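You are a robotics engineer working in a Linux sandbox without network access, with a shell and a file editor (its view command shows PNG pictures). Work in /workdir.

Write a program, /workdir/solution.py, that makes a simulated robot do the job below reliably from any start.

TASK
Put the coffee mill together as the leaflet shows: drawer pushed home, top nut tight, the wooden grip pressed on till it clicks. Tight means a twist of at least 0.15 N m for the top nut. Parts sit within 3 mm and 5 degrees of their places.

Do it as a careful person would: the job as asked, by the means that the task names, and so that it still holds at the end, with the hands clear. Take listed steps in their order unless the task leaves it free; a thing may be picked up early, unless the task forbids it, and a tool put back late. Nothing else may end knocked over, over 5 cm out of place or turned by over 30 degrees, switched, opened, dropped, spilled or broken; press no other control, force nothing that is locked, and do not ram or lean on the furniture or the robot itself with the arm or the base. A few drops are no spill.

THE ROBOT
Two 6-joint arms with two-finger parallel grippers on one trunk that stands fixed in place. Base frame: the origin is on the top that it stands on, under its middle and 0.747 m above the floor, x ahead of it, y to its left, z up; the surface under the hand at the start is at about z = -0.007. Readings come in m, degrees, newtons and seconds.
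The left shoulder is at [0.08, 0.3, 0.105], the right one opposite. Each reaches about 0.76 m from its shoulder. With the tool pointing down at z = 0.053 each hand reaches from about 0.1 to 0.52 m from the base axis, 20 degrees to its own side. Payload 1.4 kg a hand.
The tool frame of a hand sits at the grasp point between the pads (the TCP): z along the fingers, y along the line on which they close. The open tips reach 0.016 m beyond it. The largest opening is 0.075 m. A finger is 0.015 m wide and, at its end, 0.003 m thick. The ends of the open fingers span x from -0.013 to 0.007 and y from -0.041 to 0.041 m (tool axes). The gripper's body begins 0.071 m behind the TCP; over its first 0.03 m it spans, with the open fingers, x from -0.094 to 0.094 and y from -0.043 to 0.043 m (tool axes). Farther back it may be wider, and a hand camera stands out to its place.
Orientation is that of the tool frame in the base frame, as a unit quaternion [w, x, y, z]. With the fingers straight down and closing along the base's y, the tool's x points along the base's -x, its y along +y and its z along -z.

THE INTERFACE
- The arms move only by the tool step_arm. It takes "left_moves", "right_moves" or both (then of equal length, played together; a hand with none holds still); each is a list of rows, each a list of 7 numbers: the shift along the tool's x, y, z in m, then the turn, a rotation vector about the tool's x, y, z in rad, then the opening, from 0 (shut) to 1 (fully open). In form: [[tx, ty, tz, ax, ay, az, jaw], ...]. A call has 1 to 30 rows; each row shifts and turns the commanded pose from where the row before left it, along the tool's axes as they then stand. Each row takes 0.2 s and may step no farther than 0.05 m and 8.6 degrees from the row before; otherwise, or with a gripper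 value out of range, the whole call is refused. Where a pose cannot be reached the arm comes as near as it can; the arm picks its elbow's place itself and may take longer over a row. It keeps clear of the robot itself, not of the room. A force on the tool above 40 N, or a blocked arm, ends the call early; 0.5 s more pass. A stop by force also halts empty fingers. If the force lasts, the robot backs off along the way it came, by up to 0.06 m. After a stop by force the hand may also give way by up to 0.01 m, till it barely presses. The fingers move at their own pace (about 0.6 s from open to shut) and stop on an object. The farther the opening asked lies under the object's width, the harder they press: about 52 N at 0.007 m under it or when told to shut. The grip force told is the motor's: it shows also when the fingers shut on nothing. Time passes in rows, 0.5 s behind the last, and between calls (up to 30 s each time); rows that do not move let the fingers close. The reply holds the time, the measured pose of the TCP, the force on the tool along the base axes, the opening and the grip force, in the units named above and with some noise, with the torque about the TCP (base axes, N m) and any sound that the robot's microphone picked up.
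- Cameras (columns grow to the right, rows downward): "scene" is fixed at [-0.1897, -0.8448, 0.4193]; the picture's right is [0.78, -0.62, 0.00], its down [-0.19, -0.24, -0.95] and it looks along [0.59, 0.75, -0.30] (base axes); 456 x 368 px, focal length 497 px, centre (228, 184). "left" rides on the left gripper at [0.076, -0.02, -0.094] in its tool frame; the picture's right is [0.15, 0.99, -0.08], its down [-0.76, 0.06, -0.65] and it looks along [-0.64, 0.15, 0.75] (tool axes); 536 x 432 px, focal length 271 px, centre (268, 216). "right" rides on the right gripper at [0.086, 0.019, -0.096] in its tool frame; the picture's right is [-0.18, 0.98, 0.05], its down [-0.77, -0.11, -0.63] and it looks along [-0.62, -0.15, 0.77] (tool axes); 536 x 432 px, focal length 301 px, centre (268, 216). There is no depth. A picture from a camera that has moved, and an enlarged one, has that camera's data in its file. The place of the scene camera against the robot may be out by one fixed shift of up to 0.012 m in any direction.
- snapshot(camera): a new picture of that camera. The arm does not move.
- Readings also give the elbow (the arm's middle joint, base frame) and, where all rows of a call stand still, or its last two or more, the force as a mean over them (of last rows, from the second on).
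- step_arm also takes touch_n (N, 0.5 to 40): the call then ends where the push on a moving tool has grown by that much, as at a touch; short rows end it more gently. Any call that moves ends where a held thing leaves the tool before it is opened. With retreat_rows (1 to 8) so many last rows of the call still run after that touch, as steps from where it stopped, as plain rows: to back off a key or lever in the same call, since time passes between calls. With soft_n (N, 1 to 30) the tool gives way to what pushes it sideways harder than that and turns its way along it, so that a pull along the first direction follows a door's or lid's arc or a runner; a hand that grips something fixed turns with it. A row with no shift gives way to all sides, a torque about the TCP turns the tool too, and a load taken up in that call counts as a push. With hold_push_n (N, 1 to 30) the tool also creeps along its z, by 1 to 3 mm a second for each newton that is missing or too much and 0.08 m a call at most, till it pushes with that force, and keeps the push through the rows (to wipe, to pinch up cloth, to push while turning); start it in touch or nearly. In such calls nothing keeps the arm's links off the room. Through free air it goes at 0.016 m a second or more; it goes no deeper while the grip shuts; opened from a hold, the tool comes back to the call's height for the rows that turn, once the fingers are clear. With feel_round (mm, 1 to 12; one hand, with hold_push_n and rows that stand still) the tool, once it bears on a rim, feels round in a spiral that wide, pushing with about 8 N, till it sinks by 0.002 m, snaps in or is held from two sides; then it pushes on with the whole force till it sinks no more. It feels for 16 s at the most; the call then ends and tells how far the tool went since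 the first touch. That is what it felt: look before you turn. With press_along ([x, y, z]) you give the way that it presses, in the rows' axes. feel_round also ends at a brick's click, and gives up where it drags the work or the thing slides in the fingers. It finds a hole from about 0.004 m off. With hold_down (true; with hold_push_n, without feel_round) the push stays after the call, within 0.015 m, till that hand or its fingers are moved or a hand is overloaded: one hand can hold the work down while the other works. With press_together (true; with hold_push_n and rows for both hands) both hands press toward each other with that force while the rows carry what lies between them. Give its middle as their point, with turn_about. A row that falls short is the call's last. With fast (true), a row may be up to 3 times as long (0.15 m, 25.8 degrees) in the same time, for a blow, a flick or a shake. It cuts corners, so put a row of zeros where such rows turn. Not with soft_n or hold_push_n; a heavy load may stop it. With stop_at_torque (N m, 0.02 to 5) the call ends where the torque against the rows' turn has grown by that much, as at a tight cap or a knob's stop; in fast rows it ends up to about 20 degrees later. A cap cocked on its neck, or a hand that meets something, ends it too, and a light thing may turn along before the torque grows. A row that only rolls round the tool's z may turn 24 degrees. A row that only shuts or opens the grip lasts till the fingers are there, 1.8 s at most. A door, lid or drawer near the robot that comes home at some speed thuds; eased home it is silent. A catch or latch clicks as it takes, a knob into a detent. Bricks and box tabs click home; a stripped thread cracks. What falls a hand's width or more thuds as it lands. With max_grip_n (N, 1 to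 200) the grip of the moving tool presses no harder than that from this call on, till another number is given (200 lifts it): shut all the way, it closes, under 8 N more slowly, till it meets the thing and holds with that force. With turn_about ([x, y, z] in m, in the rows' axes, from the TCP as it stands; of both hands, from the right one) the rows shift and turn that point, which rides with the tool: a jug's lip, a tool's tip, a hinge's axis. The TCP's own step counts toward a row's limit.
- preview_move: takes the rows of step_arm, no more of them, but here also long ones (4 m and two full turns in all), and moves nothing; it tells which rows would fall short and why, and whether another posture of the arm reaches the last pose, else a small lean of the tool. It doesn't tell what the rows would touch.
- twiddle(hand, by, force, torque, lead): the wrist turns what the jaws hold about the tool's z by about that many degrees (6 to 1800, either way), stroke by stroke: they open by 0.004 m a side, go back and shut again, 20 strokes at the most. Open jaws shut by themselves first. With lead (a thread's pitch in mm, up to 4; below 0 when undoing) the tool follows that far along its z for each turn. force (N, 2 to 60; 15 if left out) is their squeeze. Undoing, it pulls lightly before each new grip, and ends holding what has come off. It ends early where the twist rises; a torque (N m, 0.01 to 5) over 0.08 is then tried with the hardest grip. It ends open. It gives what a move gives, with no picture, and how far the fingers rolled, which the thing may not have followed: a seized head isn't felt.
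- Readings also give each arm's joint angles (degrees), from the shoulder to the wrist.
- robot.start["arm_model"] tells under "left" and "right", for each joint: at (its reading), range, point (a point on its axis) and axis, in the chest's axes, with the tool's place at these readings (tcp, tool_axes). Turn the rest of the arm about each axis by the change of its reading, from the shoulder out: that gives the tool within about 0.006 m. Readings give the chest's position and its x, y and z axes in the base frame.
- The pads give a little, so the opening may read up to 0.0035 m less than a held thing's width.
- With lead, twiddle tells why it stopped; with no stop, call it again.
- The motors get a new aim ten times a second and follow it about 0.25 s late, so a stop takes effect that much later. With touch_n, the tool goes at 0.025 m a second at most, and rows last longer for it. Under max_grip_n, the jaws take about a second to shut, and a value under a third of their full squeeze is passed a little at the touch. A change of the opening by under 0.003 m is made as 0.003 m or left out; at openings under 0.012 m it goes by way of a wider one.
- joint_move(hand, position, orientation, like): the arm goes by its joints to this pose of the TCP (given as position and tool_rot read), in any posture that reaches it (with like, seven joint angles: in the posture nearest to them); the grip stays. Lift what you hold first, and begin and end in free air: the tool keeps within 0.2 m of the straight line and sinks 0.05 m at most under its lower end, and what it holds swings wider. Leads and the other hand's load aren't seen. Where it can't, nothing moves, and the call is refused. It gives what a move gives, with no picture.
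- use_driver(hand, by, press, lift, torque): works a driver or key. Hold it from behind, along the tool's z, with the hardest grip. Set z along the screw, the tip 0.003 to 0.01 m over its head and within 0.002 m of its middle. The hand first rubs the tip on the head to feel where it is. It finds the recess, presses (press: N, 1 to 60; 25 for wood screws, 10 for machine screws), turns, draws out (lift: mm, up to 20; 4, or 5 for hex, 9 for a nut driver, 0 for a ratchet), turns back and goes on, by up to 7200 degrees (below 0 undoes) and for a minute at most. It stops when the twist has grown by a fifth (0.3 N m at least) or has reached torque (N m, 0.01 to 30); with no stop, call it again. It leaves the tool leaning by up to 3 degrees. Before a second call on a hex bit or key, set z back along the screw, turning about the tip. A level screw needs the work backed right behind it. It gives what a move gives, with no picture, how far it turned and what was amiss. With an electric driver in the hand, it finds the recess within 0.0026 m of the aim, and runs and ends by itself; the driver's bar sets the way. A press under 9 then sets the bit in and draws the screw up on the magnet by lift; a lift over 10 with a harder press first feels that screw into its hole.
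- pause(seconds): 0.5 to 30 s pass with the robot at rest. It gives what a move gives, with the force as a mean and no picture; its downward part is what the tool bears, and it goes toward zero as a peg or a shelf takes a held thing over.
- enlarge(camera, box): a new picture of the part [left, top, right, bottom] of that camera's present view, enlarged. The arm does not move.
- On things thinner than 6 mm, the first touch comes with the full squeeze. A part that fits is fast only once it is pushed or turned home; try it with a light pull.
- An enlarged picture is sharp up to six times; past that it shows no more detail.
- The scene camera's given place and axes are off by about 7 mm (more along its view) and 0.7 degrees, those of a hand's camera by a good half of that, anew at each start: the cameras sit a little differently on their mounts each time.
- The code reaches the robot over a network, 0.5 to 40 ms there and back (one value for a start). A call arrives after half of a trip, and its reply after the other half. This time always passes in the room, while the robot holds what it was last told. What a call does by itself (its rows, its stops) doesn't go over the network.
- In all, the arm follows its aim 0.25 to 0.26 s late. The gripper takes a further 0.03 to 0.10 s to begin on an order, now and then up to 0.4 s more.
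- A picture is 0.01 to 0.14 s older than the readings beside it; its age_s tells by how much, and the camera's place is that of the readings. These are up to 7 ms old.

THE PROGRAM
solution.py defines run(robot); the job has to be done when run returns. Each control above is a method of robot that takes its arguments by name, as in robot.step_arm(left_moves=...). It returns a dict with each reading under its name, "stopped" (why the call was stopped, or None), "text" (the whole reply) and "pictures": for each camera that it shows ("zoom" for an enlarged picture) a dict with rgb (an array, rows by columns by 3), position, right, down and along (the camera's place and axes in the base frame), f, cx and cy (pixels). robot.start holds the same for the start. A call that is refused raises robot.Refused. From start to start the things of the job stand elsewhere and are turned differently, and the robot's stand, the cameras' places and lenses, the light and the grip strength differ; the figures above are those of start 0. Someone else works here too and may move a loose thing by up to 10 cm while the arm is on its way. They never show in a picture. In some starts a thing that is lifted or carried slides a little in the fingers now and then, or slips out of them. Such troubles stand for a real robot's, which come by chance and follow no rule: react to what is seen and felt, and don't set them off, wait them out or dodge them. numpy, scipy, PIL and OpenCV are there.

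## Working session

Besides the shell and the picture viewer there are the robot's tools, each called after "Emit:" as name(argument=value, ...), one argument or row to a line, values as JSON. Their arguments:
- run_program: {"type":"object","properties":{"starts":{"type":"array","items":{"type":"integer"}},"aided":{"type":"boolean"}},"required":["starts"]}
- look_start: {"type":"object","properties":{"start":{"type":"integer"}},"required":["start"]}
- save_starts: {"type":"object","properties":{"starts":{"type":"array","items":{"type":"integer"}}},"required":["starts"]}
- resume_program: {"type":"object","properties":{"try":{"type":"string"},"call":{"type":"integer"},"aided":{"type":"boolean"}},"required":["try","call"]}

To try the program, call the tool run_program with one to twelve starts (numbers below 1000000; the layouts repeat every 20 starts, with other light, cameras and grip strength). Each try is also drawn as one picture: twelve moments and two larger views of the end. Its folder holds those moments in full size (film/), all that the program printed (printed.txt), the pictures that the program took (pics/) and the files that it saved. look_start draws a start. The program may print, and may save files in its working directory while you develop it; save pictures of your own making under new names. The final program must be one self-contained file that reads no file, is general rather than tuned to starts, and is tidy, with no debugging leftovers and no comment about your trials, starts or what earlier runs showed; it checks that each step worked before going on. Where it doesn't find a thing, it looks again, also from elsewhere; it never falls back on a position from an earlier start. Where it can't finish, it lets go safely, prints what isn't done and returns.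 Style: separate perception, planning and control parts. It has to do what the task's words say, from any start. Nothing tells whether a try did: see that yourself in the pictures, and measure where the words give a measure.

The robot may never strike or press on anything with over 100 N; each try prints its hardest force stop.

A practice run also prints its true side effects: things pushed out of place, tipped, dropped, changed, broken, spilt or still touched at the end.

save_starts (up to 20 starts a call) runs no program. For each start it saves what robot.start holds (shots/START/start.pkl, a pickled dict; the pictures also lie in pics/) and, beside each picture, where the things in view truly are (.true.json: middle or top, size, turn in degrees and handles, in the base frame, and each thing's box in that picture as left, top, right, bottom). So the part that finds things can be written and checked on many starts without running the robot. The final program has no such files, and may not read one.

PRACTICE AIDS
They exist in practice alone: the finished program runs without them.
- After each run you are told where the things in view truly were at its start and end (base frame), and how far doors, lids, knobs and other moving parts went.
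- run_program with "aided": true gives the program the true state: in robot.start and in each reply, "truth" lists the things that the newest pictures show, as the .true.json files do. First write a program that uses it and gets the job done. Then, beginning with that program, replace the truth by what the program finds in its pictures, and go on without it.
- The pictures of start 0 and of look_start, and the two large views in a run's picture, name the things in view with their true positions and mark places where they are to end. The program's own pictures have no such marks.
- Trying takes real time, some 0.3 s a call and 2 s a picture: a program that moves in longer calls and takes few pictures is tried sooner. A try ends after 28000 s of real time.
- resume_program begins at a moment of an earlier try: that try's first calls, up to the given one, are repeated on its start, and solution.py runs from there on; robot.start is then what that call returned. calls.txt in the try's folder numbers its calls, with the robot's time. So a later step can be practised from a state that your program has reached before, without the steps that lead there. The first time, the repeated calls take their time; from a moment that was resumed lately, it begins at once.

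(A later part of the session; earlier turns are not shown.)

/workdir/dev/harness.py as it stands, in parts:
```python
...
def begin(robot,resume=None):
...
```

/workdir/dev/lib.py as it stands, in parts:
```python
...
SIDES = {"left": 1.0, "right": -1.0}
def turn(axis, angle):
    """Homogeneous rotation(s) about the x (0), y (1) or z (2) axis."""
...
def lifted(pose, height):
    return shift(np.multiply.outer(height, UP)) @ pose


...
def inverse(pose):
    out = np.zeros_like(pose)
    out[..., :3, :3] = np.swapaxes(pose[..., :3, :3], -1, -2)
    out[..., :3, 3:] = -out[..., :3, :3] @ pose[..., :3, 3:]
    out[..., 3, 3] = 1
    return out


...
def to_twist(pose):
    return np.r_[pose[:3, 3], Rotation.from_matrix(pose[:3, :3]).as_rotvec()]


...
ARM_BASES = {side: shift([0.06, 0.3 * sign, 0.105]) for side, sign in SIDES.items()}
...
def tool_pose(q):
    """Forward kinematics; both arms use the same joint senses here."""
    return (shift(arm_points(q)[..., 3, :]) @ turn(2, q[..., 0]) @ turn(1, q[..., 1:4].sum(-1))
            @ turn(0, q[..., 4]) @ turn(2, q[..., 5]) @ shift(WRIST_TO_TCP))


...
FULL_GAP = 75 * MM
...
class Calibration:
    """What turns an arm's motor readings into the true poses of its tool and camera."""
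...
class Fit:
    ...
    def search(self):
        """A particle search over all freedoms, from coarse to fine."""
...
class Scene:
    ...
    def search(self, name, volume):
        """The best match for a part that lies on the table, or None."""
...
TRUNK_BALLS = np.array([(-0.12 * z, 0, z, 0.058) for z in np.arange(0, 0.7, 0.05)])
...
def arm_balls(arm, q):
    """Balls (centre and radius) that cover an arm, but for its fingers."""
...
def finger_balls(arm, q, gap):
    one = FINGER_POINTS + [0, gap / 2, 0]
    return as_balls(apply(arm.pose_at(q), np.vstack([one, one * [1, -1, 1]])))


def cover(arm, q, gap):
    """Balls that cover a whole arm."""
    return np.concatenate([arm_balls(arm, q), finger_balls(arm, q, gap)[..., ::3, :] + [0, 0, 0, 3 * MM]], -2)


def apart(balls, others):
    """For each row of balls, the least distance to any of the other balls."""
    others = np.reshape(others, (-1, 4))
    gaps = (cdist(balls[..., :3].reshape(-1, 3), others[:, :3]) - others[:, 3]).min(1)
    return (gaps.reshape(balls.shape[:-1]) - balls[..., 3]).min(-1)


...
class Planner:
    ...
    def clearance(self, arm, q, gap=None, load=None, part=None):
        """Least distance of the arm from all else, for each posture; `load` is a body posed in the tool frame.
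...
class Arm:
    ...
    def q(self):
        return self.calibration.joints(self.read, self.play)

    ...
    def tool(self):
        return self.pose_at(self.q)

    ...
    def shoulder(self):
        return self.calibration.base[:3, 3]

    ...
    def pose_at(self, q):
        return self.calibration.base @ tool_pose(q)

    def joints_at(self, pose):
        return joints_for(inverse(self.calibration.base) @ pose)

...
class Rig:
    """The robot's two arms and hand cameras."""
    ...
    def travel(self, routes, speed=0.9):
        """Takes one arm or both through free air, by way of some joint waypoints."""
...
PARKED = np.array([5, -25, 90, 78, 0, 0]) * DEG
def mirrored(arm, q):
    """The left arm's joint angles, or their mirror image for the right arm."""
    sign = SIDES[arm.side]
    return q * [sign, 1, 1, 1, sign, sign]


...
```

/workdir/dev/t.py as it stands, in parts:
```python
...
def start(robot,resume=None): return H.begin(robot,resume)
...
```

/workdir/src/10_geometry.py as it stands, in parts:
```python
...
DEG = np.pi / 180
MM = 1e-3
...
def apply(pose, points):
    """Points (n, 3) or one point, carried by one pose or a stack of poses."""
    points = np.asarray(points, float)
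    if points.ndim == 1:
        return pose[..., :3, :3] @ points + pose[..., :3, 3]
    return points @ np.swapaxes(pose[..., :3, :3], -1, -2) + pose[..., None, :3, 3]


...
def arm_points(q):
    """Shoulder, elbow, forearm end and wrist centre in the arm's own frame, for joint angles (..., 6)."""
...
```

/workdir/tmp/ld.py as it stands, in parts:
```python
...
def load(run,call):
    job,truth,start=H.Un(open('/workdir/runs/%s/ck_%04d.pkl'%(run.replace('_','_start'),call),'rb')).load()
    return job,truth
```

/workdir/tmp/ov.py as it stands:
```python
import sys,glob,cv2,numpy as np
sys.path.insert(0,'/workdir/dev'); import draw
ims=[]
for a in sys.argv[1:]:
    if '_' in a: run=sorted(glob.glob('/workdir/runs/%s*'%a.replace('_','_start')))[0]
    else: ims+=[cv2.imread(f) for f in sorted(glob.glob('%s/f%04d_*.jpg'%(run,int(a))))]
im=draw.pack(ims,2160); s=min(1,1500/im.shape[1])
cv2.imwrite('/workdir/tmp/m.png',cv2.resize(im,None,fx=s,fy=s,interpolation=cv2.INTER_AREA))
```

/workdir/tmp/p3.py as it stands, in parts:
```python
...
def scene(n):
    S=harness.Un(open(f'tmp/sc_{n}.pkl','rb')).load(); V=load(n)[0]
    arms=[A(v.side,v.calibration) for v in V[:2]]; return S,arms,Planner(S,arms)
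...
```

View /workdir/tmp/m.png

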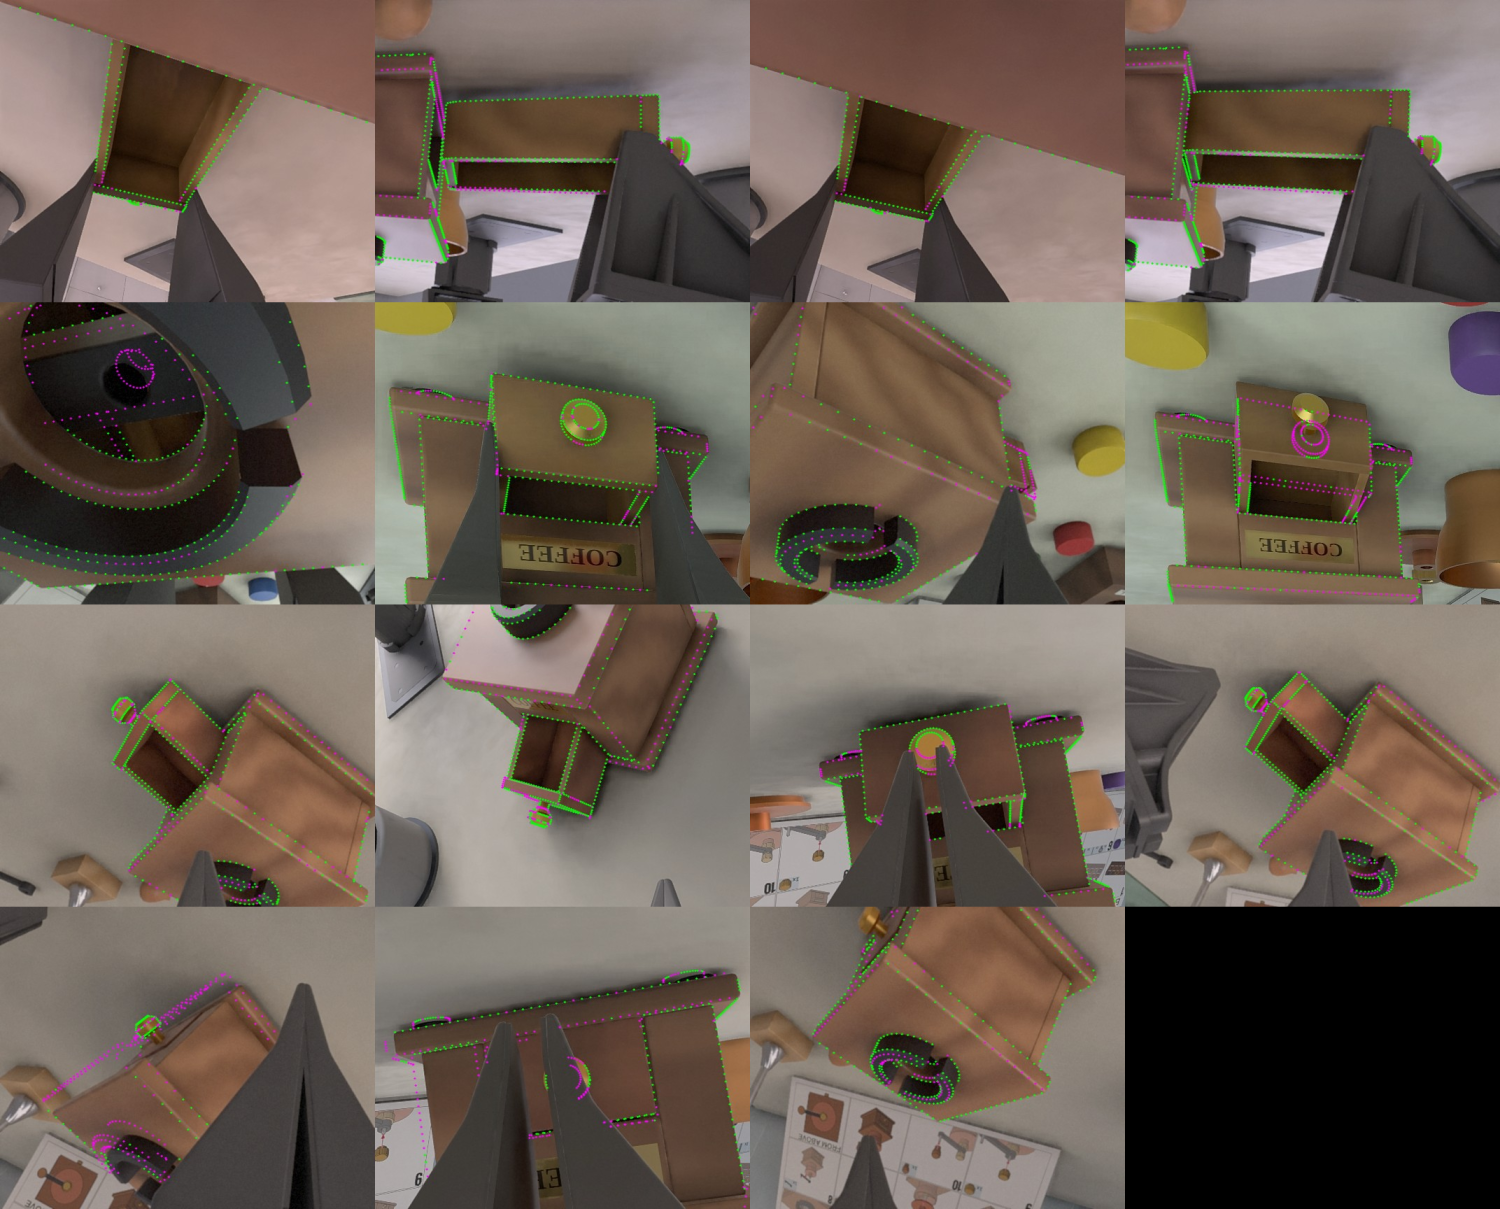

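```bash
cd /workdir && cat tmp/ld.py; awk '$1>=200 && $1<=235' runs/041_start107/log.txt | grep -E " at |TEXT" | sed -E 's/  */ /g; s/dq \[[^]]*\]//; s/right hand out of reach, approached as far as the arm can//' | cut -c1-140; W=150 ./ev 041_110 300 370 | grep -v MARK
```

```text
import harness as H,glob,lib
from lib import *
def load(run,call):
    job,truth,start=H.Un(open('/workdir/runs/%s/ck_%04d.pkl'%(run.replace('_','_start'),call),'rb')).load()
    return job,truth
201 302s r at [210.6 -45.9 48. ] miss [0.4 0.6 0.8]  000000 F [-0.2 0.4 0.1] gap 55.4
202 303s r at [210.4 -45.5 48.1] miss [-0.2 0.4 0.2]  000000 F [-0.2 -1.7 -0.9] gap 69.5
203 305s r at [159.8 -94.1 50.3] miss [0.9 2.6 2.2]  +-++++ F [2.3 2. 1.7] gap 69.5
204 307s r at [160.8 -91.7 93.1] miss [1. 2.4 0.4]  ---+-- F [-1.1 1.3 -3.9] gap 69.5
205 315s l at [153.6 144. 135.9] miss [ 1. -0.5 0.1]  +-+--+ F [-2.6 -2.7 3.1] gap 0.0
208 317s TEXT : row 3 (row 3: the arm would meet the robot's body; short by 0.005 m and 1.0 degrees)
209 318s l at [154.7 143.9 136.1] miss [0.5 0.2 0.1]  000000 F [-1.7 -0.9 1.4] gap 0.0
210 319s r at [166.9 -85.2 52.7] miss [-0. 0. -0.]  000000 F [1.7 1.2 1.1] gap 5.9
211 326s l at [151.7 142. 138.4] miss [-0.9 -2.5 2.6]  --0++- F [ 2.9 -0.9 2.7] gap 0.0
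215 328s TEXT : row 1 (row 1: the arm would meet the robot's body; short by 0.01 m and 1.0 degrees)
216 328s l at [151.9 141.7 138.2] miss [ 0. -0.2 -0.1]  000000 F [ 0.8 1.7 -1.7] gap 0.0
217 329s r at [168.7 -82.9 54. ] miss [ 0.5 -0.4 0.2]  000000 F [ 0.9 -0.5 1.3] gap 5.9
218 335s l at [151.4 144.8 135.7] miss [-1.3 0.4 -0.2]  ++0+++ F [-1.8 0.9 -2.6] gap 0.0
222 337s TEXT : row 1 (row 1: the arm would meet the robot's body; short by 0.007 m and 1.0 degrees)
223 338s l at [151.5 145.3 135.5] miss [0.2 0.2 0.3]  000000 F [-1. -1.4 0.1] gap 0.0
224 339s r at [169.8 -80.9 52. ] miss [0.6 1.6 1. ]  000000 F [1.1 0.8 1.4] gap 5.9
225 342s l at [274.4 320.7 288.1] miss [ 1.4 0.5 -0.2]  ++-+++ F [-2. -3.2 -6.5] gap 0.0
227 347s r at [ 261.8 -321.3 291.5] miss [-0.8 -1.8 -0.3]  -+-+-- F [-1.3 1.5 -4.9] gap 5.9
229 352s l at [228. 426.6 191. ] miss [ 1.4 -0.6 0.1]  +-+-++ F [ 2.6 -0.7 3.7] gap 0.0
231 354s l at [213.9 381.4 209.2] miss [-2. 0.1 -0.9]  --++-- F [2.5 0.7 3.2] gap 0.0
233 360s l at [338.4 270.3 200.4] miss [ 1.5 -1.4 0.7]  ++-++- F [-4.5 -1.2 -4.5] gap 0.0
235 364s l at [271.2 318.7 288.5] miss [-1.9 -1.5 0.3]  +--+++ F [ 0.6 -2.6 -3.7] gap 0.0
300 seat hopper [.3 .2 .2] TRUE hopper c=[0 -.5 120.5] yaw 21 tilt 0 z [89. 151.]
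304 placed hopper [.3 .2 .4] TRUE hopper c=[0 -.5 119.5] yaw 21 tilt 0 z [89. 150]
307 take lid right .56
339 gate [.9 .8 -5.1] TRUE lid c=[0 1. 201.5] yaw 17 tilt 2 z [188. 214.]
345 seat lid [1.9 3.1 1.8] TRUE lid c=[-1.5 3.7 160.5] yaw 17 tilt 2 z [147. 172.]
350 seat lid [1.7 4.8 1.2] TRUE lid c=[-.7 1.6 160.5] yaw 17 tilt 1 z [148. 172.]
356 seat lid [1.3 4.6 1.6] TRUE lid c=[-.7 1.6 160.5] yaw 16 tilt 2 z [148. 172.]
366 seat lid [1.9 4.4 1.6] TRUE lid c=[-.7 1.6 160.5] yaw 17 tilt 2 z [148. 172.]
366 TROUBLE the lid doesn't go down
```

```bash
cd /workdir && ls runs/041_start110/f03[0-6]* | xargs -n1 basename | tr '\n' ' '; ./py tmp/ov.py 041_110 304 334 366 041_112 382 498 588 593; ls runs/041_start107/film
```

```text
f0304_45_hopper_mill.jpg f0310_46_lid.jpg f0313_47_lid.jpg f0319_48_lid.jpg f0322_49_lid_mill.jpg f0326_50_lid_mill.jpg f0344_51_lid_mill.jpg f0349_52_lid_mill.jpg f0355_53_lid_mill.jpg f0365_54_lid_mill.jpg 00_0s.png
01_30s.png
02_55s.png
03_111s.png
04_143s.png
05_184s.png
06_242s.png
07_300s.png
08_379s.png
09_475s.png
10_591s.png
11_719s.png
```

View /workdir/tmp/m.png

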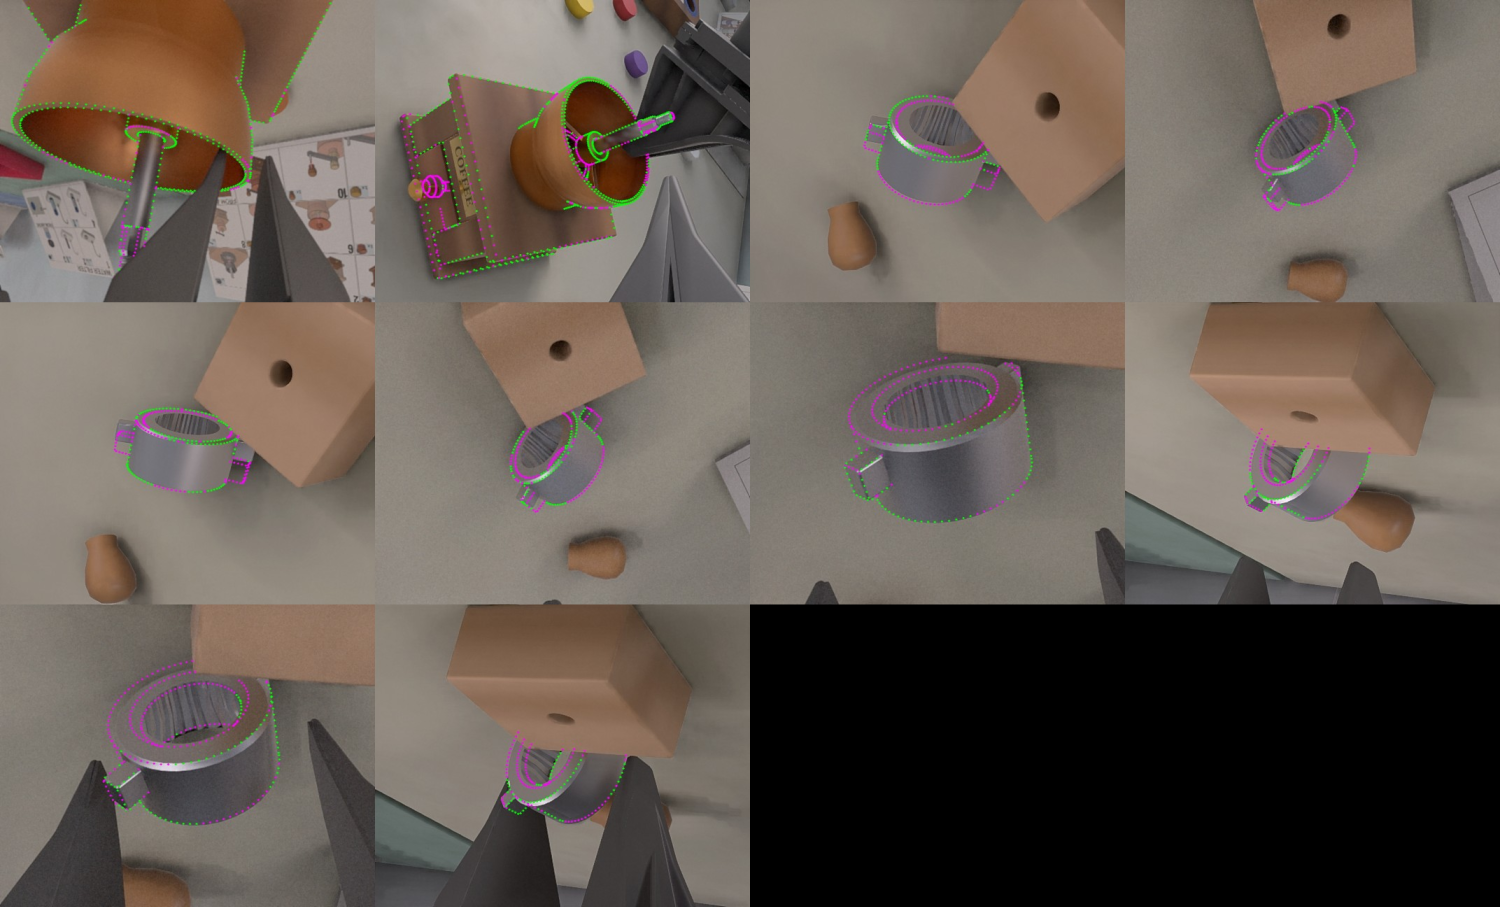

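```bash
cd /workdir && cat src/10_geometry.py | sed -n 85,164p; cat > tmp/a1.py <<'EOF'
import sys; sys.path.insert(0,'tmp')
from ld import *
for c in (208,215,222):
    job,truth=load('041_107',c); a=job.arms[1]
    print(a.q/DEG,a.read/DEG,job.planner.clearance(a,a.q[None],part=job.parts['drawer'])/MM)
print(a.calibration.errors[:6]/DEG)
print((apply(a.calibration.base,arm_points(a.q))/MM).round(), (a.tool@a.calibration.mount)[:3,3]/MM)
b=arm_balls(a,a.q)[3:]
print([round(apart(b,np.array(x))/MM) for x in (TRUNK_BALLS,[(*a.shoulder[:2],.03,.065)],[(*a.shoulder[:2],.11,.065)])], apart(b[8:],arm_balls(a,a.q)[:3])/MM)
EOF
./py tmp/a1.py; grep -l "would meet" runs/*/log.txt runs/*/printed.txt
```

```text
def lean(pose):
    """Angle between a pose's z axis and the vertical."""
    return np.arccos(np.clip(pose[..., 2, 2], -1, 1))


def aligned(pose, axis):
    """The pose turned the shortest way, about its origin, till its z axis is `axis`."""
    cross = np.cross(pose[:3, 2], axis)
    angle = np.arctan2(norm(cross), pose[:3, 2] @ axis)
    out = pose.copy()
    out[:3, :3] = cv2.Rodrigues(unit(cross) * angle)[0] @ pose[:3, :3]
    return out


def between(start, end, count):
    """Poses along the straight way from start (left out) to end."""
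    twist = to_twist(inverse(start) @ end)
    return np.array([start @ from_twist(twist * k / count) for k in range(1, count + 1)])


UPPER_ARM, FOREARM, FOREARM_BEND = 0.264, np.hypot(0.245, 0.06), np.arctan2(0.06, 0.245)
SHOULDER_OFFSET, WRIST_LINK = 0.02, 0.074
WRIST_TO_TCP = np.array([0.044, 0.0, 0.1663])
JOINT_MIN = np.array([-148, -88, 2, -88, -88, -118]) * DEG
JOINT_MAX = np.array([148, 118, 175, 88, 88, 118]) * DEG
ARM_BASES = {side: shift([0.06, 0.3 * sign, 0.105]) for side, sign in SIDES.items()}


def arm_points(q):
    """Shoulder, elbow, forearm end and wrist centre in the arm's own frame, for joint angles (..., 6)."""
    pitch = np.stack([q[..., 1] * 0 + np.pi / 2, q[..., 1], q[..., 1] + q[..., 2] - FOREARM_BEND,
                      q[..., 1:4].sum(-1)], -1)
    lengths = np.array([SHOULDER_OFFSET, UPPER_ARM, FOREARM, WRIST_LINK])
    out, up = np.cumsum(lengths * np.sin(pitch), -1), np.cumsum(lengths * np.cos(pitch), -1)
    return np.stack([out * np.cos(q[..., :1]), out * np.sin(q[..., :1]), up], -1)


def tool_pose(q):
    """Forward kinematics; both arms use the same joint senses here."""
    return (shift(arm_points(q)[..., 3, :]) @ turn(2, q[..., 0]) @ turn(1, q[..., 1:4].sum(-1))
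            @ turn(0, q[..., 4]) @ turn(2, q[..., 5]) @ shift(WRIST_TO_TCP))


def joints_for(pose):
    """Inverse kinematics, elbow up; NaN where the pose is out of reach."""
    wrist = apply(pose, -WRIST_TO_TCP)
    yaw = heading(wrist)
    local = turn(2, -yaw) @ pose
    pitch = np.arctan2(local[..., 0, 2], local[..., 2, 2]) % (2 * np.pi)
    out = np.hypot(wrist[..., 0], wrist[..., 1]) - SHOULDER_OFFSET - WRIST_LINK * np.sin(pitch)
    up = wrist[..., 2] - WRIST_LINK * np.cos(pitch)
    cosine = (out ** 2 + up ** 2 - UPPER_ARM ** 2 - FOREARM ** 2) / (2 * UPPER_ARM * FOREARM)
    bend = np.arccos(np.where(np.abs(cosine) < 0.985, cosine, np.nan))
    shoulder = np.arctan2(out, up) - np.arctan2(FOREARM * np.sin(bend), UPPER_ARM + FOREARM * cosine)
    elbow = bend + FOREARM_BEND
    return np.stack([yaw, shoulder, elbow, pitch - shoulder - elbow,
                     -np.arcsin(np.clip(local[..., 1, 2], -1, 1)),
                     np.arctan2(local[..., 1, 0], local[..., 1, 1])], -1)


def jacobian(q, point):
    """Velocity of a point that rides on the tool, and the tool's spin, per joint."""
    shoulder, elbow, forearm, wrist = arm_points(q)
    frame = turn(2, q[0]) @ turn(1, q[1:4].sum())
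    axes = np.array([UP, frame[:3, 1], frame[:3, 1], frame[:3, 1], frame[:3, 0],
                     (frame @ turn(0, q[4]))[:3, 2]])
    origins = np.array([np.zeros(3), shoulder, elbow, forearm, wrist, wrist])
    return np.vstack([np.cross(axes, point - origins).T, axes.T])


def gravity_torques(q):
    """Rough torque that the arm's own weight puts on each joint."""
    points = arm_points(q)
    middles = (points[1:] + points[:-1]) / 2
    hand = apply(tool_pose(q), [-0.04, 0, -0.11])
    torques = np.zeros(6)
    for last, (point, mass) in enumerate(zip([*middles, points[3], hand], [1.2, 0.9, 0.45, 0.35, 0.7]), 2):
        torques[:last] -= 9.81 * mass * jacobian(q, point)[2, :last]
    return torques
[ 70.  -32.1 152.5  20.2  16.3  20.2] [ 69.5 -32.8 151.9  21.1  16.7  16.2] [33.1]
[ 70.1 -32.1 152.6  19.3  16.5  20.3] [ 69.5 -32.7 152.   20.2  17.   16.2] [33.2]
[ 70.5 -32.1 153.7  17.9  17.3  20.3] [ 69.9 -32.8 153.1  18.9  17.7  16.2] [28.5]
[ 0.7  0.6  0.4 -1.3 -0.3  4. ]
[[  60. -282.  108.]
 [   8. -414.  331.]
 [  90. -188.  256.]
 [ 107. -142.  200.]] [  60.1 -155.3   64.4]
[63, 55, 57] 108.92958930408416
runs/029_start6/log.txt
runs/041_start107/log.txt
```

```bash
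cd /workdir && cat > solution.py <<'EOF'
import sys; sys.path.insert(0,'/workdir/dev')
from t import *
import pickle
def run(robot):
    P,job=H.begin(robot); rig=Rig(P)
    rig.travel({arm: [arm.joints_at(lifted(arm.tool, 0.035) @ turn(1, -4 * DEG))] for arm in rig.arms})
    rig.travel({a:[mirrored(a,PARKED)] for a in rig.arms})
    rng=np.random.default_rng(int(abs(robot.start['left_position'][2])*1e5)); out=[]; t0=time.time()
    while time.time()-t0<200:
        a=rig.arms[len(out)%2]
        q=mirrored(a,rng.uniform(np.array([-130,-60,110,-30,-70,-110]),np.array([60,30,175,88,70,110]))*DEG)
        T=tool_pose(q)
        if not(-.1<T[2,3]<.2 and T[2,2]<0.05 and norm(T[:2,3])<.3): continue
        path=np.linspace(a.aim,q,30); T=tool_pose(path)
        rows=[[*to_twist(inverse(x)@y).tolist(),a.jaw] for x,y in zip(T[:-1],T[1:])]
        try: r=robot.preview_move(**{a.side+'_moves':rows})
        except robot.Refused as e: continue
        out.append((a.side,path,r['text']))
    pickle.dump((out,{a.side:a.calibration.mount for a in rig.arms}),open('pv.pkl','wb'))
    print(len(out)); print([o[2][:300] for o in out if 'meet' in o[2]][:2])
EOF
```

```text
(no output)
```

Emit:
run_program(
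  starts=[7,8],
  aided=true,
)

```text
start 7: the program ran to its end; ended at 64 s after 1725 calls; force stops 0; side effects: none; picture: runs/042_start7/film.png
truly, at the start (base frame, m): mill body middle [0.307, 0.004, 0.048], turned 113.0 degrees; mill drawer middle [0.207, 0.168, 0.014], turned -102.0 degrees; burr shaft middle [0.488, -0.168, 0.072], turned 68.0 degrees; ring burr middle [0.389, 0.221, 0.007], turned 63.0 degrees; copper hopper middle [0.287, 0.345, 0.027], turned 92.0 degrees; hopper lid middle [0.521, 0.355, 0.008], turned -163.0 degrees; thrust collar middle [0.592, -0.248, 0.002], turned -60.0 degrees; crank middle [0.457, -0.307, 0.011], turned -160.0 degrees; crank grip middle [0.319, -0.124, 0.009], turned 2.0 degrees; tube cap middle [0.376, 0.406, 0.006], turned -44.0 degrees; tube cap middle [0.446, 0.432, 0.006], turned -79.0 degrees; burr holder middle [0.488, -0.168, 0.009], turned -103.0 degrees; tube cap middle [0.303, 0.44, 0.006], turned -87.0 degrees; tube cap middle [0.517, 0.468, 0.006], turned -81.0 degrees; tube cap middle [0.328, 0.5, 0.006], turned -80.0 degrees; tube cap middle [0.362, 0.55, 0.006], turned -117.0 degrees
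truly, at the end (base frame, m): mill body middle [0.307, 0.004, 0.048], turned 113.0 degrees; mill drawer middle [0.207, 0.168, 0.014], turned -102.0 degrees; burr shaft middle [0.488, -0.168, 0.072], turned 68.0 degrees; ring burr middle [0.389, 0.221, 0.007], turned 63.0 degrees; copper hopper middle [0.287, 0.345, 0.027], turned 92.0 degrees; hopper lid middle [0.521, 0.355, 0.008], turned -163.0 degrees; thrust collar middle [0.592, -0.248, 0.002], turned -60.0 degrees; crank middle [0.457, -0.307, 0.011], turned -160.0 degrees; crank grip middle [0.319, -0.124, 0.009], turned 2.0 degrees; tube cap middle [0.303, 0.44, 0.006], turned -87.0 degrees; tube cap middle [0.376, 0.406, 0.006], turned -44.0 degrees; tube cap middle [0.328, 0.5, 0.006], turned -80.0 degrees; tube cap middle [0.446, 0.432, 0.006], turned -79.0 degrees; tube cap middle [0.362, 0.55, 0.006], turned -117.0 degrees; burr holder middle [0.488, -0.168, 0.009], turned -103.0 degrees; tube cap middle [0.517, 0.468, 0.006], turned -81.0 degrees
1721
["left hand would fall short: row 22, 23, 24, 25, 26, 27, 28, 29 (row 22: the arm would meet the robot's body; short by 0.009 m and 4.0 degrees; no clear posture reaches the last pose from here)", "right hand would fall short: row 24, 25, 26, 27, 28, 29 (row 24: the arm would meet the robot's body; short by 0.017 m and 3.0 degrees; no clear posture reaches the last pose from here; it does with the tool turned by [23.0, -7.0, -18.0] degrees about the base axes)"]

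start 8: the program ran to its end; ended at 41 s after 1870 calls; force stops 0; side effects: none; picture: runs/042_start8/film.png
truly, at the start (base frame, m): mill body middle [0.237, -0.314, 0.049], turned -89.0 degrees; mill drawer middle [0.194, 0.008, 0.015], turned 127.0 degrees; burr shaft middle [0.381, -0.353, 0.073], turned 108.0 degrees; ring burr middle [0.323, -0.55, 0.008], turned 47.0 degrees; copper hopper middle [0.378, -0.025, 0.028], turned 158.0 degrees; hopper lid middle [0.301, -0.133, 0.008], turned -150.0 degrees; thrust collar middle [0.397, -0.263, 0.002], turned -60.0 degrees; crank middle [0.082, -0.582, 0.011], turned 143.0 degrees; top nut middle [0.18, -0.481, 0.006], turned 48.0 degrees; crank grip middle [0.393, -0.434, 0.009], turned -117.0 degrees; burr holder middle [0.381, -0.353, 0.009], turned -94.0 degrees; tube cap middle [0.345, 0.197, 0.006], turned -87.0 degrees; tube cap middle [0.407, 0.181, 0.006], turned -114.0 degrees; leaflet middle [0.567, -0.243, 0.139], turned -89.0 degrees; leaflet middle [0.554, 0.388, 0.139], turned -87.0 degrees; dose stand middle [0.302, 0.41, 0.018], turned -75.0 degrees
truly, at the end (base frame, m): mill body middle [0.237, -0.314, 0.049], turned -89.0 degrees; mill drawer middle [0.194, 0.008, 0.015], turned 127.0 degrees; burr shaft middle [0.381, -0.353, 0.073], turned 108.0 degrees; ring burr middle [0.323, -0.55, 0.008], turned 47.0 degrees; copper hopper middle [0.378, -0.025, 0.028], turned 158.0 degrees; hopper lid middle [0.301, -0.133, 0.008], turned -150.0 degrees; thrust collar middle [0.397, -0.263, 0.002], turned -60.0 degrees; crank middle [0.082, -0.582, 0.011], turned 143.0 degrees; top nut middle [0.18, -0.481, 0.006], turned 48.0 degrees; crank grip middle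 [0.393, -0.434, 0.009], turned -117.0 degrees; dose stand middle [0.302, 0.41, 0.018], turned -75.0 degrees; tube cap middle [0.225, 0.252, 0.006], turned -32.0 degrees; tube cap middle [0.28, 0.193, 0.006], turned -87.0 degrees; tube cap middle [0.345, 0.197, 0.006], turned -87.0 degrees; burr holder middle [0.381, -0.353, 0.009], turned -94.0 degrees; tube cap middle [0.312, 0.139, 0.006], turned -73.0 degrees
1866
["left hand would fall short: row 17, 18, 19, 20, 21, 22, 23, 24, 25, 26, 27, 28, 29 (row 17: the arm would meet the robot's body; short by 0.008 m and 2.0 degrees; no clear posture reaches the last pose from here)", "right hand would fall short: row 20, 21, 22, 23, 24, 25, 26, 27, 28, 29 (row 20: the arm would meet the robot's body; short by 0.019 m and 5.0 degrees; no clear posture reaches the last pose from here; it does with the tool turned by [-6.0, 29.0, 5.0] degrees about the base axes)"]
```

```bash
cd /workdir && cat > tmp/a2.py <<'EOF'
import sys,pickle,re,collections; sys.path.insert(0,'tmp')
from ld import *
job,_=load('041_107',208); job.scene.parts={}
class R:
    def distance(s,p): return np.ones(p.shape[:-1])
rows=[];why=collections.Counter()
for s in (7,8):
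    out,m=pickle.load(open('runs/042_start%d/pv.pkl'%s,'rb'))
    arms={a.side:a for a in job.arms}
    for a in job.arms: a.calibration=Calibration(a.side,ARM_BASES[a.side],m[a.side])
    for side,path,text in out:
        g=re.search(r"\(row (\d+): ([^;]*);",text)
        why[g and g[2]]+=1
        if g and 'meet' in g[2]:
            a=arms[side]; q=path[int(g[1])]
            solid,tips=arm_balls(a,q),finger_balls(a,q,FULL_GAP)
            mov=np.vstack([solid[3:],tips[::3]])
            d=[apart(mov,np.array(x)) for x in (TRUNK_BALLS,[(*a.shoulder[:2],z,.065) for z in (.03,.11)])]+[apart(mov[8:],solid[:3])]
            low=(mov[:,2]-mov[:,3]).min()
            rows.append([*mirrored(a,q)/DEG,*np.array(d)/MM,low/MM,*(a.pose_at(q)[:3,3]*[1,SIDES[side],1]/MM),*(solid[-1,:3]*[1,SIDES[side],1]/MM)])
print(why); rows=np.array(rows); np.save('tmp/meet.npy',rows)
np.set_printoptions(precision=0)
c=rows[:,6:10].min(1); print(np.percentile(c,[5,25,50,75,90,95,99]))
print(rows[np.argsort(-c)[:30]])
EOF
./py tmp/a2.py
```

```text
Counter({None: 2102, "the arm would meet the robot's body": 1485})
[-55. -27. -15.  -6.   1.   8.  21.]
[[-61.   1. 130.  72.  22. -34.  46.  45.  66.  45.  47. 146.  66.  24. 149. 205.]
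 [-35.   7. 131.  76.  27. -30.  91.  36.  58.  42.  96. 157.  71. 100. 151. 212.]
 [-81. -47. 155.  38. -57. -44.  68.  31.  89.  34. 205. 163.  91.  72. 182.  57.]
 [-49.  -4. 132.  75.  23. -26.  79.  30.  53.  54.  71. 160.  79.  53. 166. 213.]
 [-32.   9. 131.  76.  21. -24. 114.  26.  38.  36. 107. 180.  61. 106. 171. 202.]
 [-52.  -9. 134.  73.  14. -53.  57.  25.  59.  44.  76. 161.  67.  31. 127. 194.]
 [-30.   6. 133.  70.  24. -20. 115.  32.  41.  25. 114. 175.  51. 109. 176. 186.]
 [-50. -17. 138.  67.  23. -19.  80.  25.  32.  40.  75. 162.  70.  29. 207. 192.]
 [-57. -13. 133.  73.   5. -57.  58.  25.  59.  45.  87. 166.  68.  18. 132. 184.]
 [-71.   3. 130.  72.   3. -23.  54.  24.  34.  25.  72. 182.  48.  18. 188. 175.]
 [-81. -15. 148.  55.  37. -60.  23.  28.  86.  33. -50. 157.  59. -57. 169. 199.]
 [ 48. -37. 159.  44. -60.  92.  91.  23.  74.  51.  24. 507. 119.  29. 444. 243.]
 [-68.  -9. 133.  74.  19.  57.  55.  23.  48.  22.  86. 185.  53. 157. 257. 146.]
 [-64.   5. 128.  73.   8. -42.  52.  36.  69.  22.  70. 160.  49.  18. 138. 178.]
 [-62.   4. 139.  77.  39. -49.  37.  22.  47.  33. -11. 154.  87.  19. 109. 210.]
 [-48. -11. 149.  50.  38. -91.  39.  28.  89.  21.  60.  94.  46.  86.  63. 174.]
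 [-54.   0. 130.  76.  22. -13.  80.  31.  20.  45.  67. 172.  72.  52. 192. 208.]
 [-50.  -2. 132.  74.  11. -27.  96.  20.  47.  40.  90. 183.  60.  55. 170. 190.]
 [-44. -30. 161.  42.  58. -38.  30.  20.  48.  24.  22. 121.  78.  11. 205. 183.]
 [-35.  -3. 140.  63.  26. -41.  92.  26.  73.  20.  98. 155.  42.  85. 141. 175.]
 [-65.  -5. 135.  75.  20. -41.  51.  19.  53.  51.  27. 171.  71.  -3. 158. 206.]
 [-44.   8. 128.  77.  18. -13. 106.  27.  19.  40.  96. 179.  64.  87. 185. 203.]
 [ -9.   9. 136.  72.  25. -32. 156.  21.  55.  19. 135. 196.  50. 160. 179. 182.]
 [-94. -38. 162.   5. -56.  -5.  27.  27. 105.  19. 183.  92.  86.  88. 187.  42.]
 [ 33.  -9. 149.  57. -47.  79. 192.  19.  81.  23.  83. 496.  68.  97. 478. 201.]
 [-21.  -2. 138.  70.  27. -29. 123.  19.  53.  35. 118. 176.  59. 105. 170. 197.]
 [-59. -21. 148.  57.  42. -74.  18.  28.  83.  52.   5. 114.  84.  10. 113. 223.]
 [-24.   2. 137.  71.  25. -39. 120.  18.  59.  36. 111. 174.  57. 115. 151. 194.]
 [-38. -21. 152.  47.  45. -30.  51.  31.  47.  18.  70. 122.  58.  32. 195. 173.]
 [-58. -10. 133.  74.   7. -43.  80.  18.  56.  44.  78. 177.  67.  14. 158. 188.]]
```

```bash
cd /workdir && cat > tmp/a3.py <<'EOF'
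import sys,pickle,re,collections; sys.path.insert(0,'tmp')
from ld import *
from scipy.optimize import minimize
Q=[];Y=[];C=[]
for s in (7,8):
    out,m=pickle.load(open('runs/042_start%d/pv.pkl'%s,'rb'))
    for side,path,text in out:
        g=re.search(r"\(row (\d+): ([^;]*);",text); sg=SIDES[side]
        for q,y in ([(path[int(g[1])],1),(path[int(g[1])-2],0)] if g else [(path[-2],0)]):
            Q.append(q*[sg,1,1,1,sg,sg]);Y.append(y);C.append(m[side][:3,3]*[1,sg,1])
    print({k:v[:3,3]/MM for k,v in m.items()})
Q,Y,C=map(np.array,(Q,Y,C))
Q=np.vstack([Q,np.array([-69.5,-32.8,152.9,21.1,-16.7,-16.2])*DEG]);Y=np.r_[Y,1];C=np.vstack([C,C[:1]])
T=tool_pose(Q); P=arm_points(Q)
def seg(p,a,b):
    t=np.clip(((p-a)*(b-a)).sum(-1)/((b-a)**2).sum(-1),0,1); return norm(p-a-t[...,None]*(b-a),axis=-1)
# hand = few balls; obstacles = base capsule, upper arm capsule, trunk capsule
def dist(x,parts=False):
    B=x[:20].reshape(5,4)*MM; p=apply(T,B[:,:3]); o=x[20:]*MM
    d=np.stack([seg(p,np.array([0,0,-.105]),np.array([0,0,o[0]]))-B[:,3]-.05,seg(p,P[:,None,0],P[:,None,1])-B[:,3]-o[1],seg(p,np.array([-.06,-.3,-.105]),np.array([-.06+o[3],-.3,.6]))-B[:,3]-o[2]],1)/MM
    return d if parts else d.min((1,2))
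def loss(x): return np.logaddexp(0,dist(x)*(2*Y-1)/4).mean()
x=np.r_[0,0,0,50,-44,0,-70,70,-44,0,-166,50,85,-20,-100,35,-30,0,-30,55,0,50,58,-84.]
x=minimize(loss,x,method='Powell',options=dict(maxiter=6)).x
d=dist(x,True); print(x[:20].reshape(5,4),x[20:],loss(x),((dist(x)<0)!=Y).mean()); print(d[-1])
print(np.bincount(d[Y==1].reshape(-1,15).argmin(1),minlength=15).reshape(3,5)); print(np.percentile(dist(x)[Y==1],[50,90,99,100]))
EOF
./py tmp/a3.py
```

```text
{'left': array([ 83.2, -12.5, -96.7]), 'right': array([ 74.5,  19.5, -94.7])}
{'left': array([ 81.3, -16.2, -95.1]), 'right': array([ 82. ,  18.9, -92.6])}
[[ -12.8  -19.5  -23.5   38.3]
 [ -32.     1.4  -71.6   74.2]
 [ -61.     2.9 -189.2   49.4]
 [  67.6  -16.8 -117.6   25.4]
 [ -24.     8.9  -81.5   55. ]] [   0.    48.3   55.6 -266.8] 0.3905344705004978 0.13325448452592153
[[149.2  91.1 103.6  51.8  96.5]
 [133.6  73.   87.9  35.7  78.4]
 [ 96.7  89.7 135.9 119.3 114.4]]
[[  5  22   0   7   0]
 [ 72 552  13 517   0]
 [139  99  54   6   0]]
[-7.2  8.4 33.7 43.5]
```

```bash
cd /workdir && cat > tmp/a4.py <<'EOF'
import sys,pickle,re,collections; sys.path.insert(0,'tmp')
from ld import *
job,_=load('041_107',208); l,r=job.arms
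print('apart',apart(cover(l,l.q,0),cover(r,r.q,0))/MM, l.q/DEG, (ARM_BASES['right']@tool_pose(r.read))[:3,3]/MM)
rows=[]
for s in (7,8):
    out,m=pickle.load(open('runs/042_start%d/pv.pkl'%s,'rb'))
    arms={a.side:a for a in job.arms}
    for a in job.arms: a.calibration=Calibration(a.side,ARM_BASES[a.side],m[a.side])
    for side,path,text in out:
        g=re.search(r"\(row (\d+): ([^;]*);",text); a=arms[side]
        for q,y in ([(path[int(g[1])],1),(path[int(g[1])-1],0),(path[int(g[1])-3],0)] if g else [(path[-1],0)]):
            solid,tips=arm_balls(a,q),finger_balls(a,q,FULL_GAP)
            mov=np.vstack([solid[3:],tips[::3]])
            d=[apart(mov,np.array(x)) for x in (TRUNK_BALLS,[(*a.shoulder[:2],z,.065) for z in (.03,.11)])]+[apart(mov[8:],solid[:3])]
            rows.append([*mirrored(a,q)/DEG,*np.array(d)/MM,(mov[:,2]-mov[:,3]).min()/MM,*(a.pose_at(q)[:3,3]*[1,SIDES[side],1]/MM),*(solid[-1,:3]*[1,SIDES[side],1]/MM),SIDES[side],y])
rows=np.array(rows); np.save('tmp/meet.npy',rows); np.set_printoptions(precision=0)
ok=rows[rows[:,6:10].min(1)>4]
for sg in (1,-1): print(sg,(ok[:,-2]==sg).sum(),ok[ok[:,-2]==sg,-1].sum())
b=ok[(ok[:,-1]==1)&(ok[:,-2]==-1)]; print(b[np.argsort(-b[:,6:10].min(1))][:12])
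b=ok[(ok[:,-1]==1)&(ok[:,-2]==1)]; print(b[np.argsort(-b[:,6:10].min(1))][:6])
EOF
./py tmp/a4.py
```

```text
apart 117.56531618670104 [-76.8 -41.9 133.6  59.4 -28.5 -41.1] [177.8 -88.6  51.2]
1 1251 57.0
-1 1293 53.0
[[-49.  -4. 132.  75.  23. -26.  79.  30.  53.  54.  71. 160.  79.  53. 166. 213.  -1.   1.]
 [-30.   6. 133.  70.  24. -20. 115.  32.  41.  25. 114. 175.  51. 109. 176. 186.  -1.   1.]
 [-50. -17. 138.  67.  23. -19.  80.  25.  32.  40.  75. 162.  70.  29. 207. 192.  -1.   1.]
 [-71.   3. 130.  72.   3. -23.  54.  24.  34.  25.  72. 182.  48.  18. 188. 175.  -1.   1.]
 [-68.  -9. 133.  74.  19.  57.  55.  23.  48.  22.  86. 185.  53. 157. 257. 146.  -1.   1.]
 [-62.   4. 139.  77.  39. -49.  37.  22.  47.  33. -11. 154.  87.  19. 109. 210.  -1.   1.]
 [-48. -11. 149.  50.  38. -91.  39.  28.  89.  21.  60.  94.  46.  86.  63. 174.  -1.   1.]
 [-54.   0. 130.  76.  22. -13.  80.  31.  20.  45.  67. 172.  72.  52. 192. 208.  -1.   1.]
 [-50.  -2. 132.  74.  11. -27.  96.  20.  47.  40.  90. 183.  60.  55. 170. 190.  -1.   1.]
 [-44. -30. 161.  42.  58. -38.  30.  20.  48.  24.  22. 121.  78.  11. 205. 183.  -1.   1.]
 [-35.  -3. 140.  63.  26. -41.  92.  26.  73.  20.  98. 155.  42.  85. 141. 175.  -1.   1.]
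 [ -9.   9. 136.  72.  25. -32. 156.  21.  55.  19. 135. 196.  50. 160. 179. 182.  -1.   1.]]
[[-61.   1. 130.  72.  22. -34.  46.  45.  66.  45.  47. 146.  66.  24. 149. 205.   1.   1.]
 [-35.   7. 131.  76.  27. -30.  91.  36.  58.  42.  96. 157.  71. 100. 151. 212.   1.   1.]
 [-81. -47. 155.  38. -57. -44.  68.  31.  89.  34. 205. 163.  91.  72. 182.  57.   1.   1.]
 [-32.   9. 131.  76.  21. -24. 114.  26.  38.  36. 107. 180.  61. 106. 171. 202.   1.   1.]
 [-52.  -9. 134.  73.  14. -53.  57.  25.  59.  44.  76. 161.  67.  31. 127. 194.   1.   1.]
 [-57. -13. 133.  73.   5. -57.  58.  25.  59.  45.  87. 166.  68.  18. 132. 184.   1.   1.]]
```

```bash
cd /workdir && cat > tmp/a4.py <<'EOF'
import sys,pickle,re,collections; sys.path.insert(0,'tmp')
from ld import *
job,_=load('041_107',208); l,r=job.arms; q107=r.read; m107=r.calibration.mount
S=[]
def add(a,q,y):
    solid,tips=arm_balls(a,q),finger_balls(a,q,FULL_GAP); mov=np.vstack([solid[3:],tips[::3]])
    S.append((mov-np.r_[a.shoulder[:2],0,0],min(apart(mov,TRUNK_BALLS),apart(mov[8:],solid[:3]),(mov[:,2]-mov[:,3]).min()),y,q))
for s in (7,8):
    out,m=pickle.load(open('runs/042_start%d/pv.pkl'%s,'rb'))
    arms={a.side:a for a in job.arms}
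    for a in job.arms: a.calibration=Calibration(a.side,ARM_BASES[a.side],m[a.side])
    for side,path,text in out:
        g=re.search(r"\(row (\d+): ([^;]*);",text); a=arms[side]
        add(a,*((path[int(g[1])],1) if g else (path[-1],0)))
r.calibration=Calibration('right',ARM_BASES['right'],m107); add(r,q107,1)
M=np.array([s[0] for s in S]);D=np.array([s[1] for s in S]);Y=np.array([s[2] for s in S])
for w,z,rad in [(0,.03,.065),(.05,.03,.065),(.06,.03,.065),(.05,.05,.065),(.06,.06,.06),(.05,.08,.065),(.07,.03,.065),(0,.05,.11)]:
    d=np.minimum(D,apart(M,np.array([(0,0,.03,.065),(0,0,.11,.065),(0,w,z,rad),(0,-w,z,rad)])))/MM
    print(w,z,rad,'missed',((d>4)&(Y==1)).sum(),((d>12)&(Y==1)).sum(),'false',((d<4)&(Y==0)).sum(),round(d[-1]))
EOF
./py tmp/a4.py
```

```text
0 0.03 0.065 missed 111 57 false 726 33
0.05 0.03 0.065 missed 3 0 false 745 0
0.06 0.03 0.065 missed 0 0 false 756 -9
0.05 0.05 0.065 missed 0 0 false 766 -7
0.06 0.06 0.06 missed 0 0 false 787 -14
0.05 0.08 0.065 missed 0 0 false 820 -9
0.07 0.03 0.065 missed 0 0 false 766 -17
0 0.05 0.11 missed 0 0 false 886 -3
```

```bash
cd /workdir && W=140 ./ev 041_111 243 440 'candidate holder' | grep -E "holder|MARK|TROUBLE" | head -30; cat > tmp/a5.py <<'EOF'
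import sys,glob; sys.path.insert(0,'tmp')
from ld import *
for run,names in (('041_111',('burr shaft','burr holder')),('041_110',('crank grip','burr holder'))):
  last=None
  for f in sorted(glob.glob('runs/%s/ck_*'%run.replace('_','_start'))):
    job,t=load(run,int(f[-8:-4])); s=[(t[n]['centre'],t[n]['yaw'],t[n].get('tilt')) for n in names]
    if s!=last: print(f[-8:-4],s)
    last=s
EOF
./py tmp/a5.py;  awk '$1>=73 && $1<=104' runs/041_start111/log.txt | grep -E " at | fit " | sed -E 's/  */ /g; s/dq \[[^]]*\]//' | cut -c1-110 | awk 'NR<=40'
```

```text
243 TROUBLE the mill has shifted
243 MARK put the drawer in
255 candidate holder [61.6 214.4 12.1] .00 .19 .17
255 candidate holder [49.1 291.9 12.1] .00 .16 .13
255 candidate holder [229.1 66.9 12.1] .00 .12 .00
255 candidate holder [321.6 119.4 12.1] .00 .11 -.04
255 candidate holder [269.1 94.4 12.1] .00 .12 .12
255 search holder .55 None
269 candidate holder [387.3 168.5 12.1] .00 .09 -.04
269 candidate holder [564.8 63.5 12.1] .00 .10 .01
269 candidate holder [477.3 178.5 12.1] .00 .10 .07
269 candidate holder [569.8 113.5 12.1] .00 .12 .12
269 search holder .55 None
282 candidate holder [586.9 -100.1 12.1] .00 .16 .16
282 candidate holder [744.4 -437.6 12.1] .00 .11 .09
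282 candidate holder [529.4 -115.1 12.1] .00 .14 -.01
282 candidate holder [741.9 -372.6 12.1] .00 .14 .14
282 search holder .55 None
294 candidate holder [183. 120.4 12.1] .00 .15 .08
294 candidate holder [60.5 220.4 12.1] .00 .20 .20
294 candidate holder [53. 282.9 12.1] .00 .14 .06
294 candidate holder [385.5 162.9 12.1] .00 .11 .11
294 candidate holder [163. 180.4 12.1] .00 .08 -.14
294 search holder .55 None
309 candidate holder [462.9 -124.1 12.1] .00 .52 .52
309 search holder .55 None
324 candidate holder [61.6 211. 12.1] .00 .28 .25
324 candidate holder [186.6 111. 12.1] .00 .18 .13
324 candidate holder [214.1 66. 12.1] .00 .08 .03
324 candidate holder [4.1 21. 12.1] .00 .17 .11
0072 [([0.47, -0.125, 0.071], -91.0, 0), ([0.47, -0.125, 0.008], -92.0, 0)]
0117 [([0.476, -0.127, 0.071], -62.0, 4), ([0.476, -0.123, 0.008], -71.0, 0)]
0072 [([0.413, -0.132, 0.01], 70.0, 77), ([0.407, -0.221, 0.01], -68.0, 0)]
0213 [([0.413, -0.132, 0.01], 70.0, 77), ([0.411, -0.22, 0.01], -68.0, 0)]
0366 [([0.419, -0.133, 0.01], 6.0, 78), ([0.411, -0.22, 0.01], -68.0, 0)]
73 103s l at [240.5 166. 104.1] miss [-0.1 0.6 -1.2]  --++-+ F [4.6 1.8 0.7] gap 0.0
74 103s fit f0074_1_mill mill 0.68 | [-2.2 0.5 1.1 0. 0. 0. ]
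77 118s r at [428.9 26.1 140.8] miss [ 0.9 -0.3 0.6]  ++-++- F [ -5.4 -10.4 -4. ] gap 74.7
79 118s fit f0079_2_mill mill 0.71 | [ 2.1 -0.5 -0.2 0. 0. -0. ] [ 2.6 -0.5 -0.6 -0.1 0.1 0. ]
82 122s r at [430.5 25.1 108.4] miss [ 0.4 -0.9 -4.5]  0-+--- F [4.5 9.5 2.4] gap 74.7
84 122s fit f0084_3_mill mill 0.79 | [ 1.9 -1.8 1.2 0. 0. -0.4] [ 1.3 -1.2 1.7 0. -0.4 0.1]
87 126s r at [431.7 24.1 110.2] miss [ 0.2 0.2 -0.1]  000000 F [-2.1 -5. 0.6] gap 57.0
88 127s r at [431.5 25. 139.2] miss [-0.2 0.8 -1. ]  0+-+00 F [ -6.7 -10. -8.7] gap 57.0
90 127s fit f0090_4_mill mill 0.74 | [-1.3 0.6 -0.5 0.5 0.2 0.3] [ 2.9 -1.3 0.3 -0.1 -0.3 -0.2]
92 139s r at [288.2 -3.8 133.3] miss [ 1.7 -0.8 -0.3]  -++--+ F [-0.4 0.5 -2.1] gap 57.0
94 139s fit f0094_5_mill mill 0.73 | [ 0.7 -0.9 0.2 14.8 7.8 -0.5] [ 0.7 0.2 -0.7 -0. -0.2 -0. ]
95 142s r at [286.9 -1.5 119.5] miss [ 2.1 -1.4 1.4]  ++-+++ F [-6.1 -5.9 -9. ] gap 57.0
97 144s r at [284.2 -1.1 111.4] miss [-0.6 -1. 5.2]  0-+--0 F [6.6 4.2 0.4] gap 57.0
98 145s r at [284.2 -1.7 110.5] miss [-0. -0.6 -0.9]  000000 F [-0.8 0.1 -1.7] gap 57.0
99 146s r at [284.3 -2. 110.3] miss [ 0.1 -0.2 -0.2]  000000 F [-1.1 -2.1 -1.3] gap 70.8
100 147s r at [284.5 -1.5 131.5] miss [ 0.2 0.5 -2.1]  0--+00 F [-0.1 0.2 -3. ] gap 70.8
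102 147s fit f0102_6_mill mill 0.78 | [ 0.1 -0. 1.3 0. 0. -0. ] [ 1.3 -0.5 -0.5 0. -0.2 -0.1]
104 159s r at [ 344.8 -214.8 131.9] miss [-0.2 0.8 -1.5]  --++-- F [6.5 0.6 1.7] gap 0.0
```

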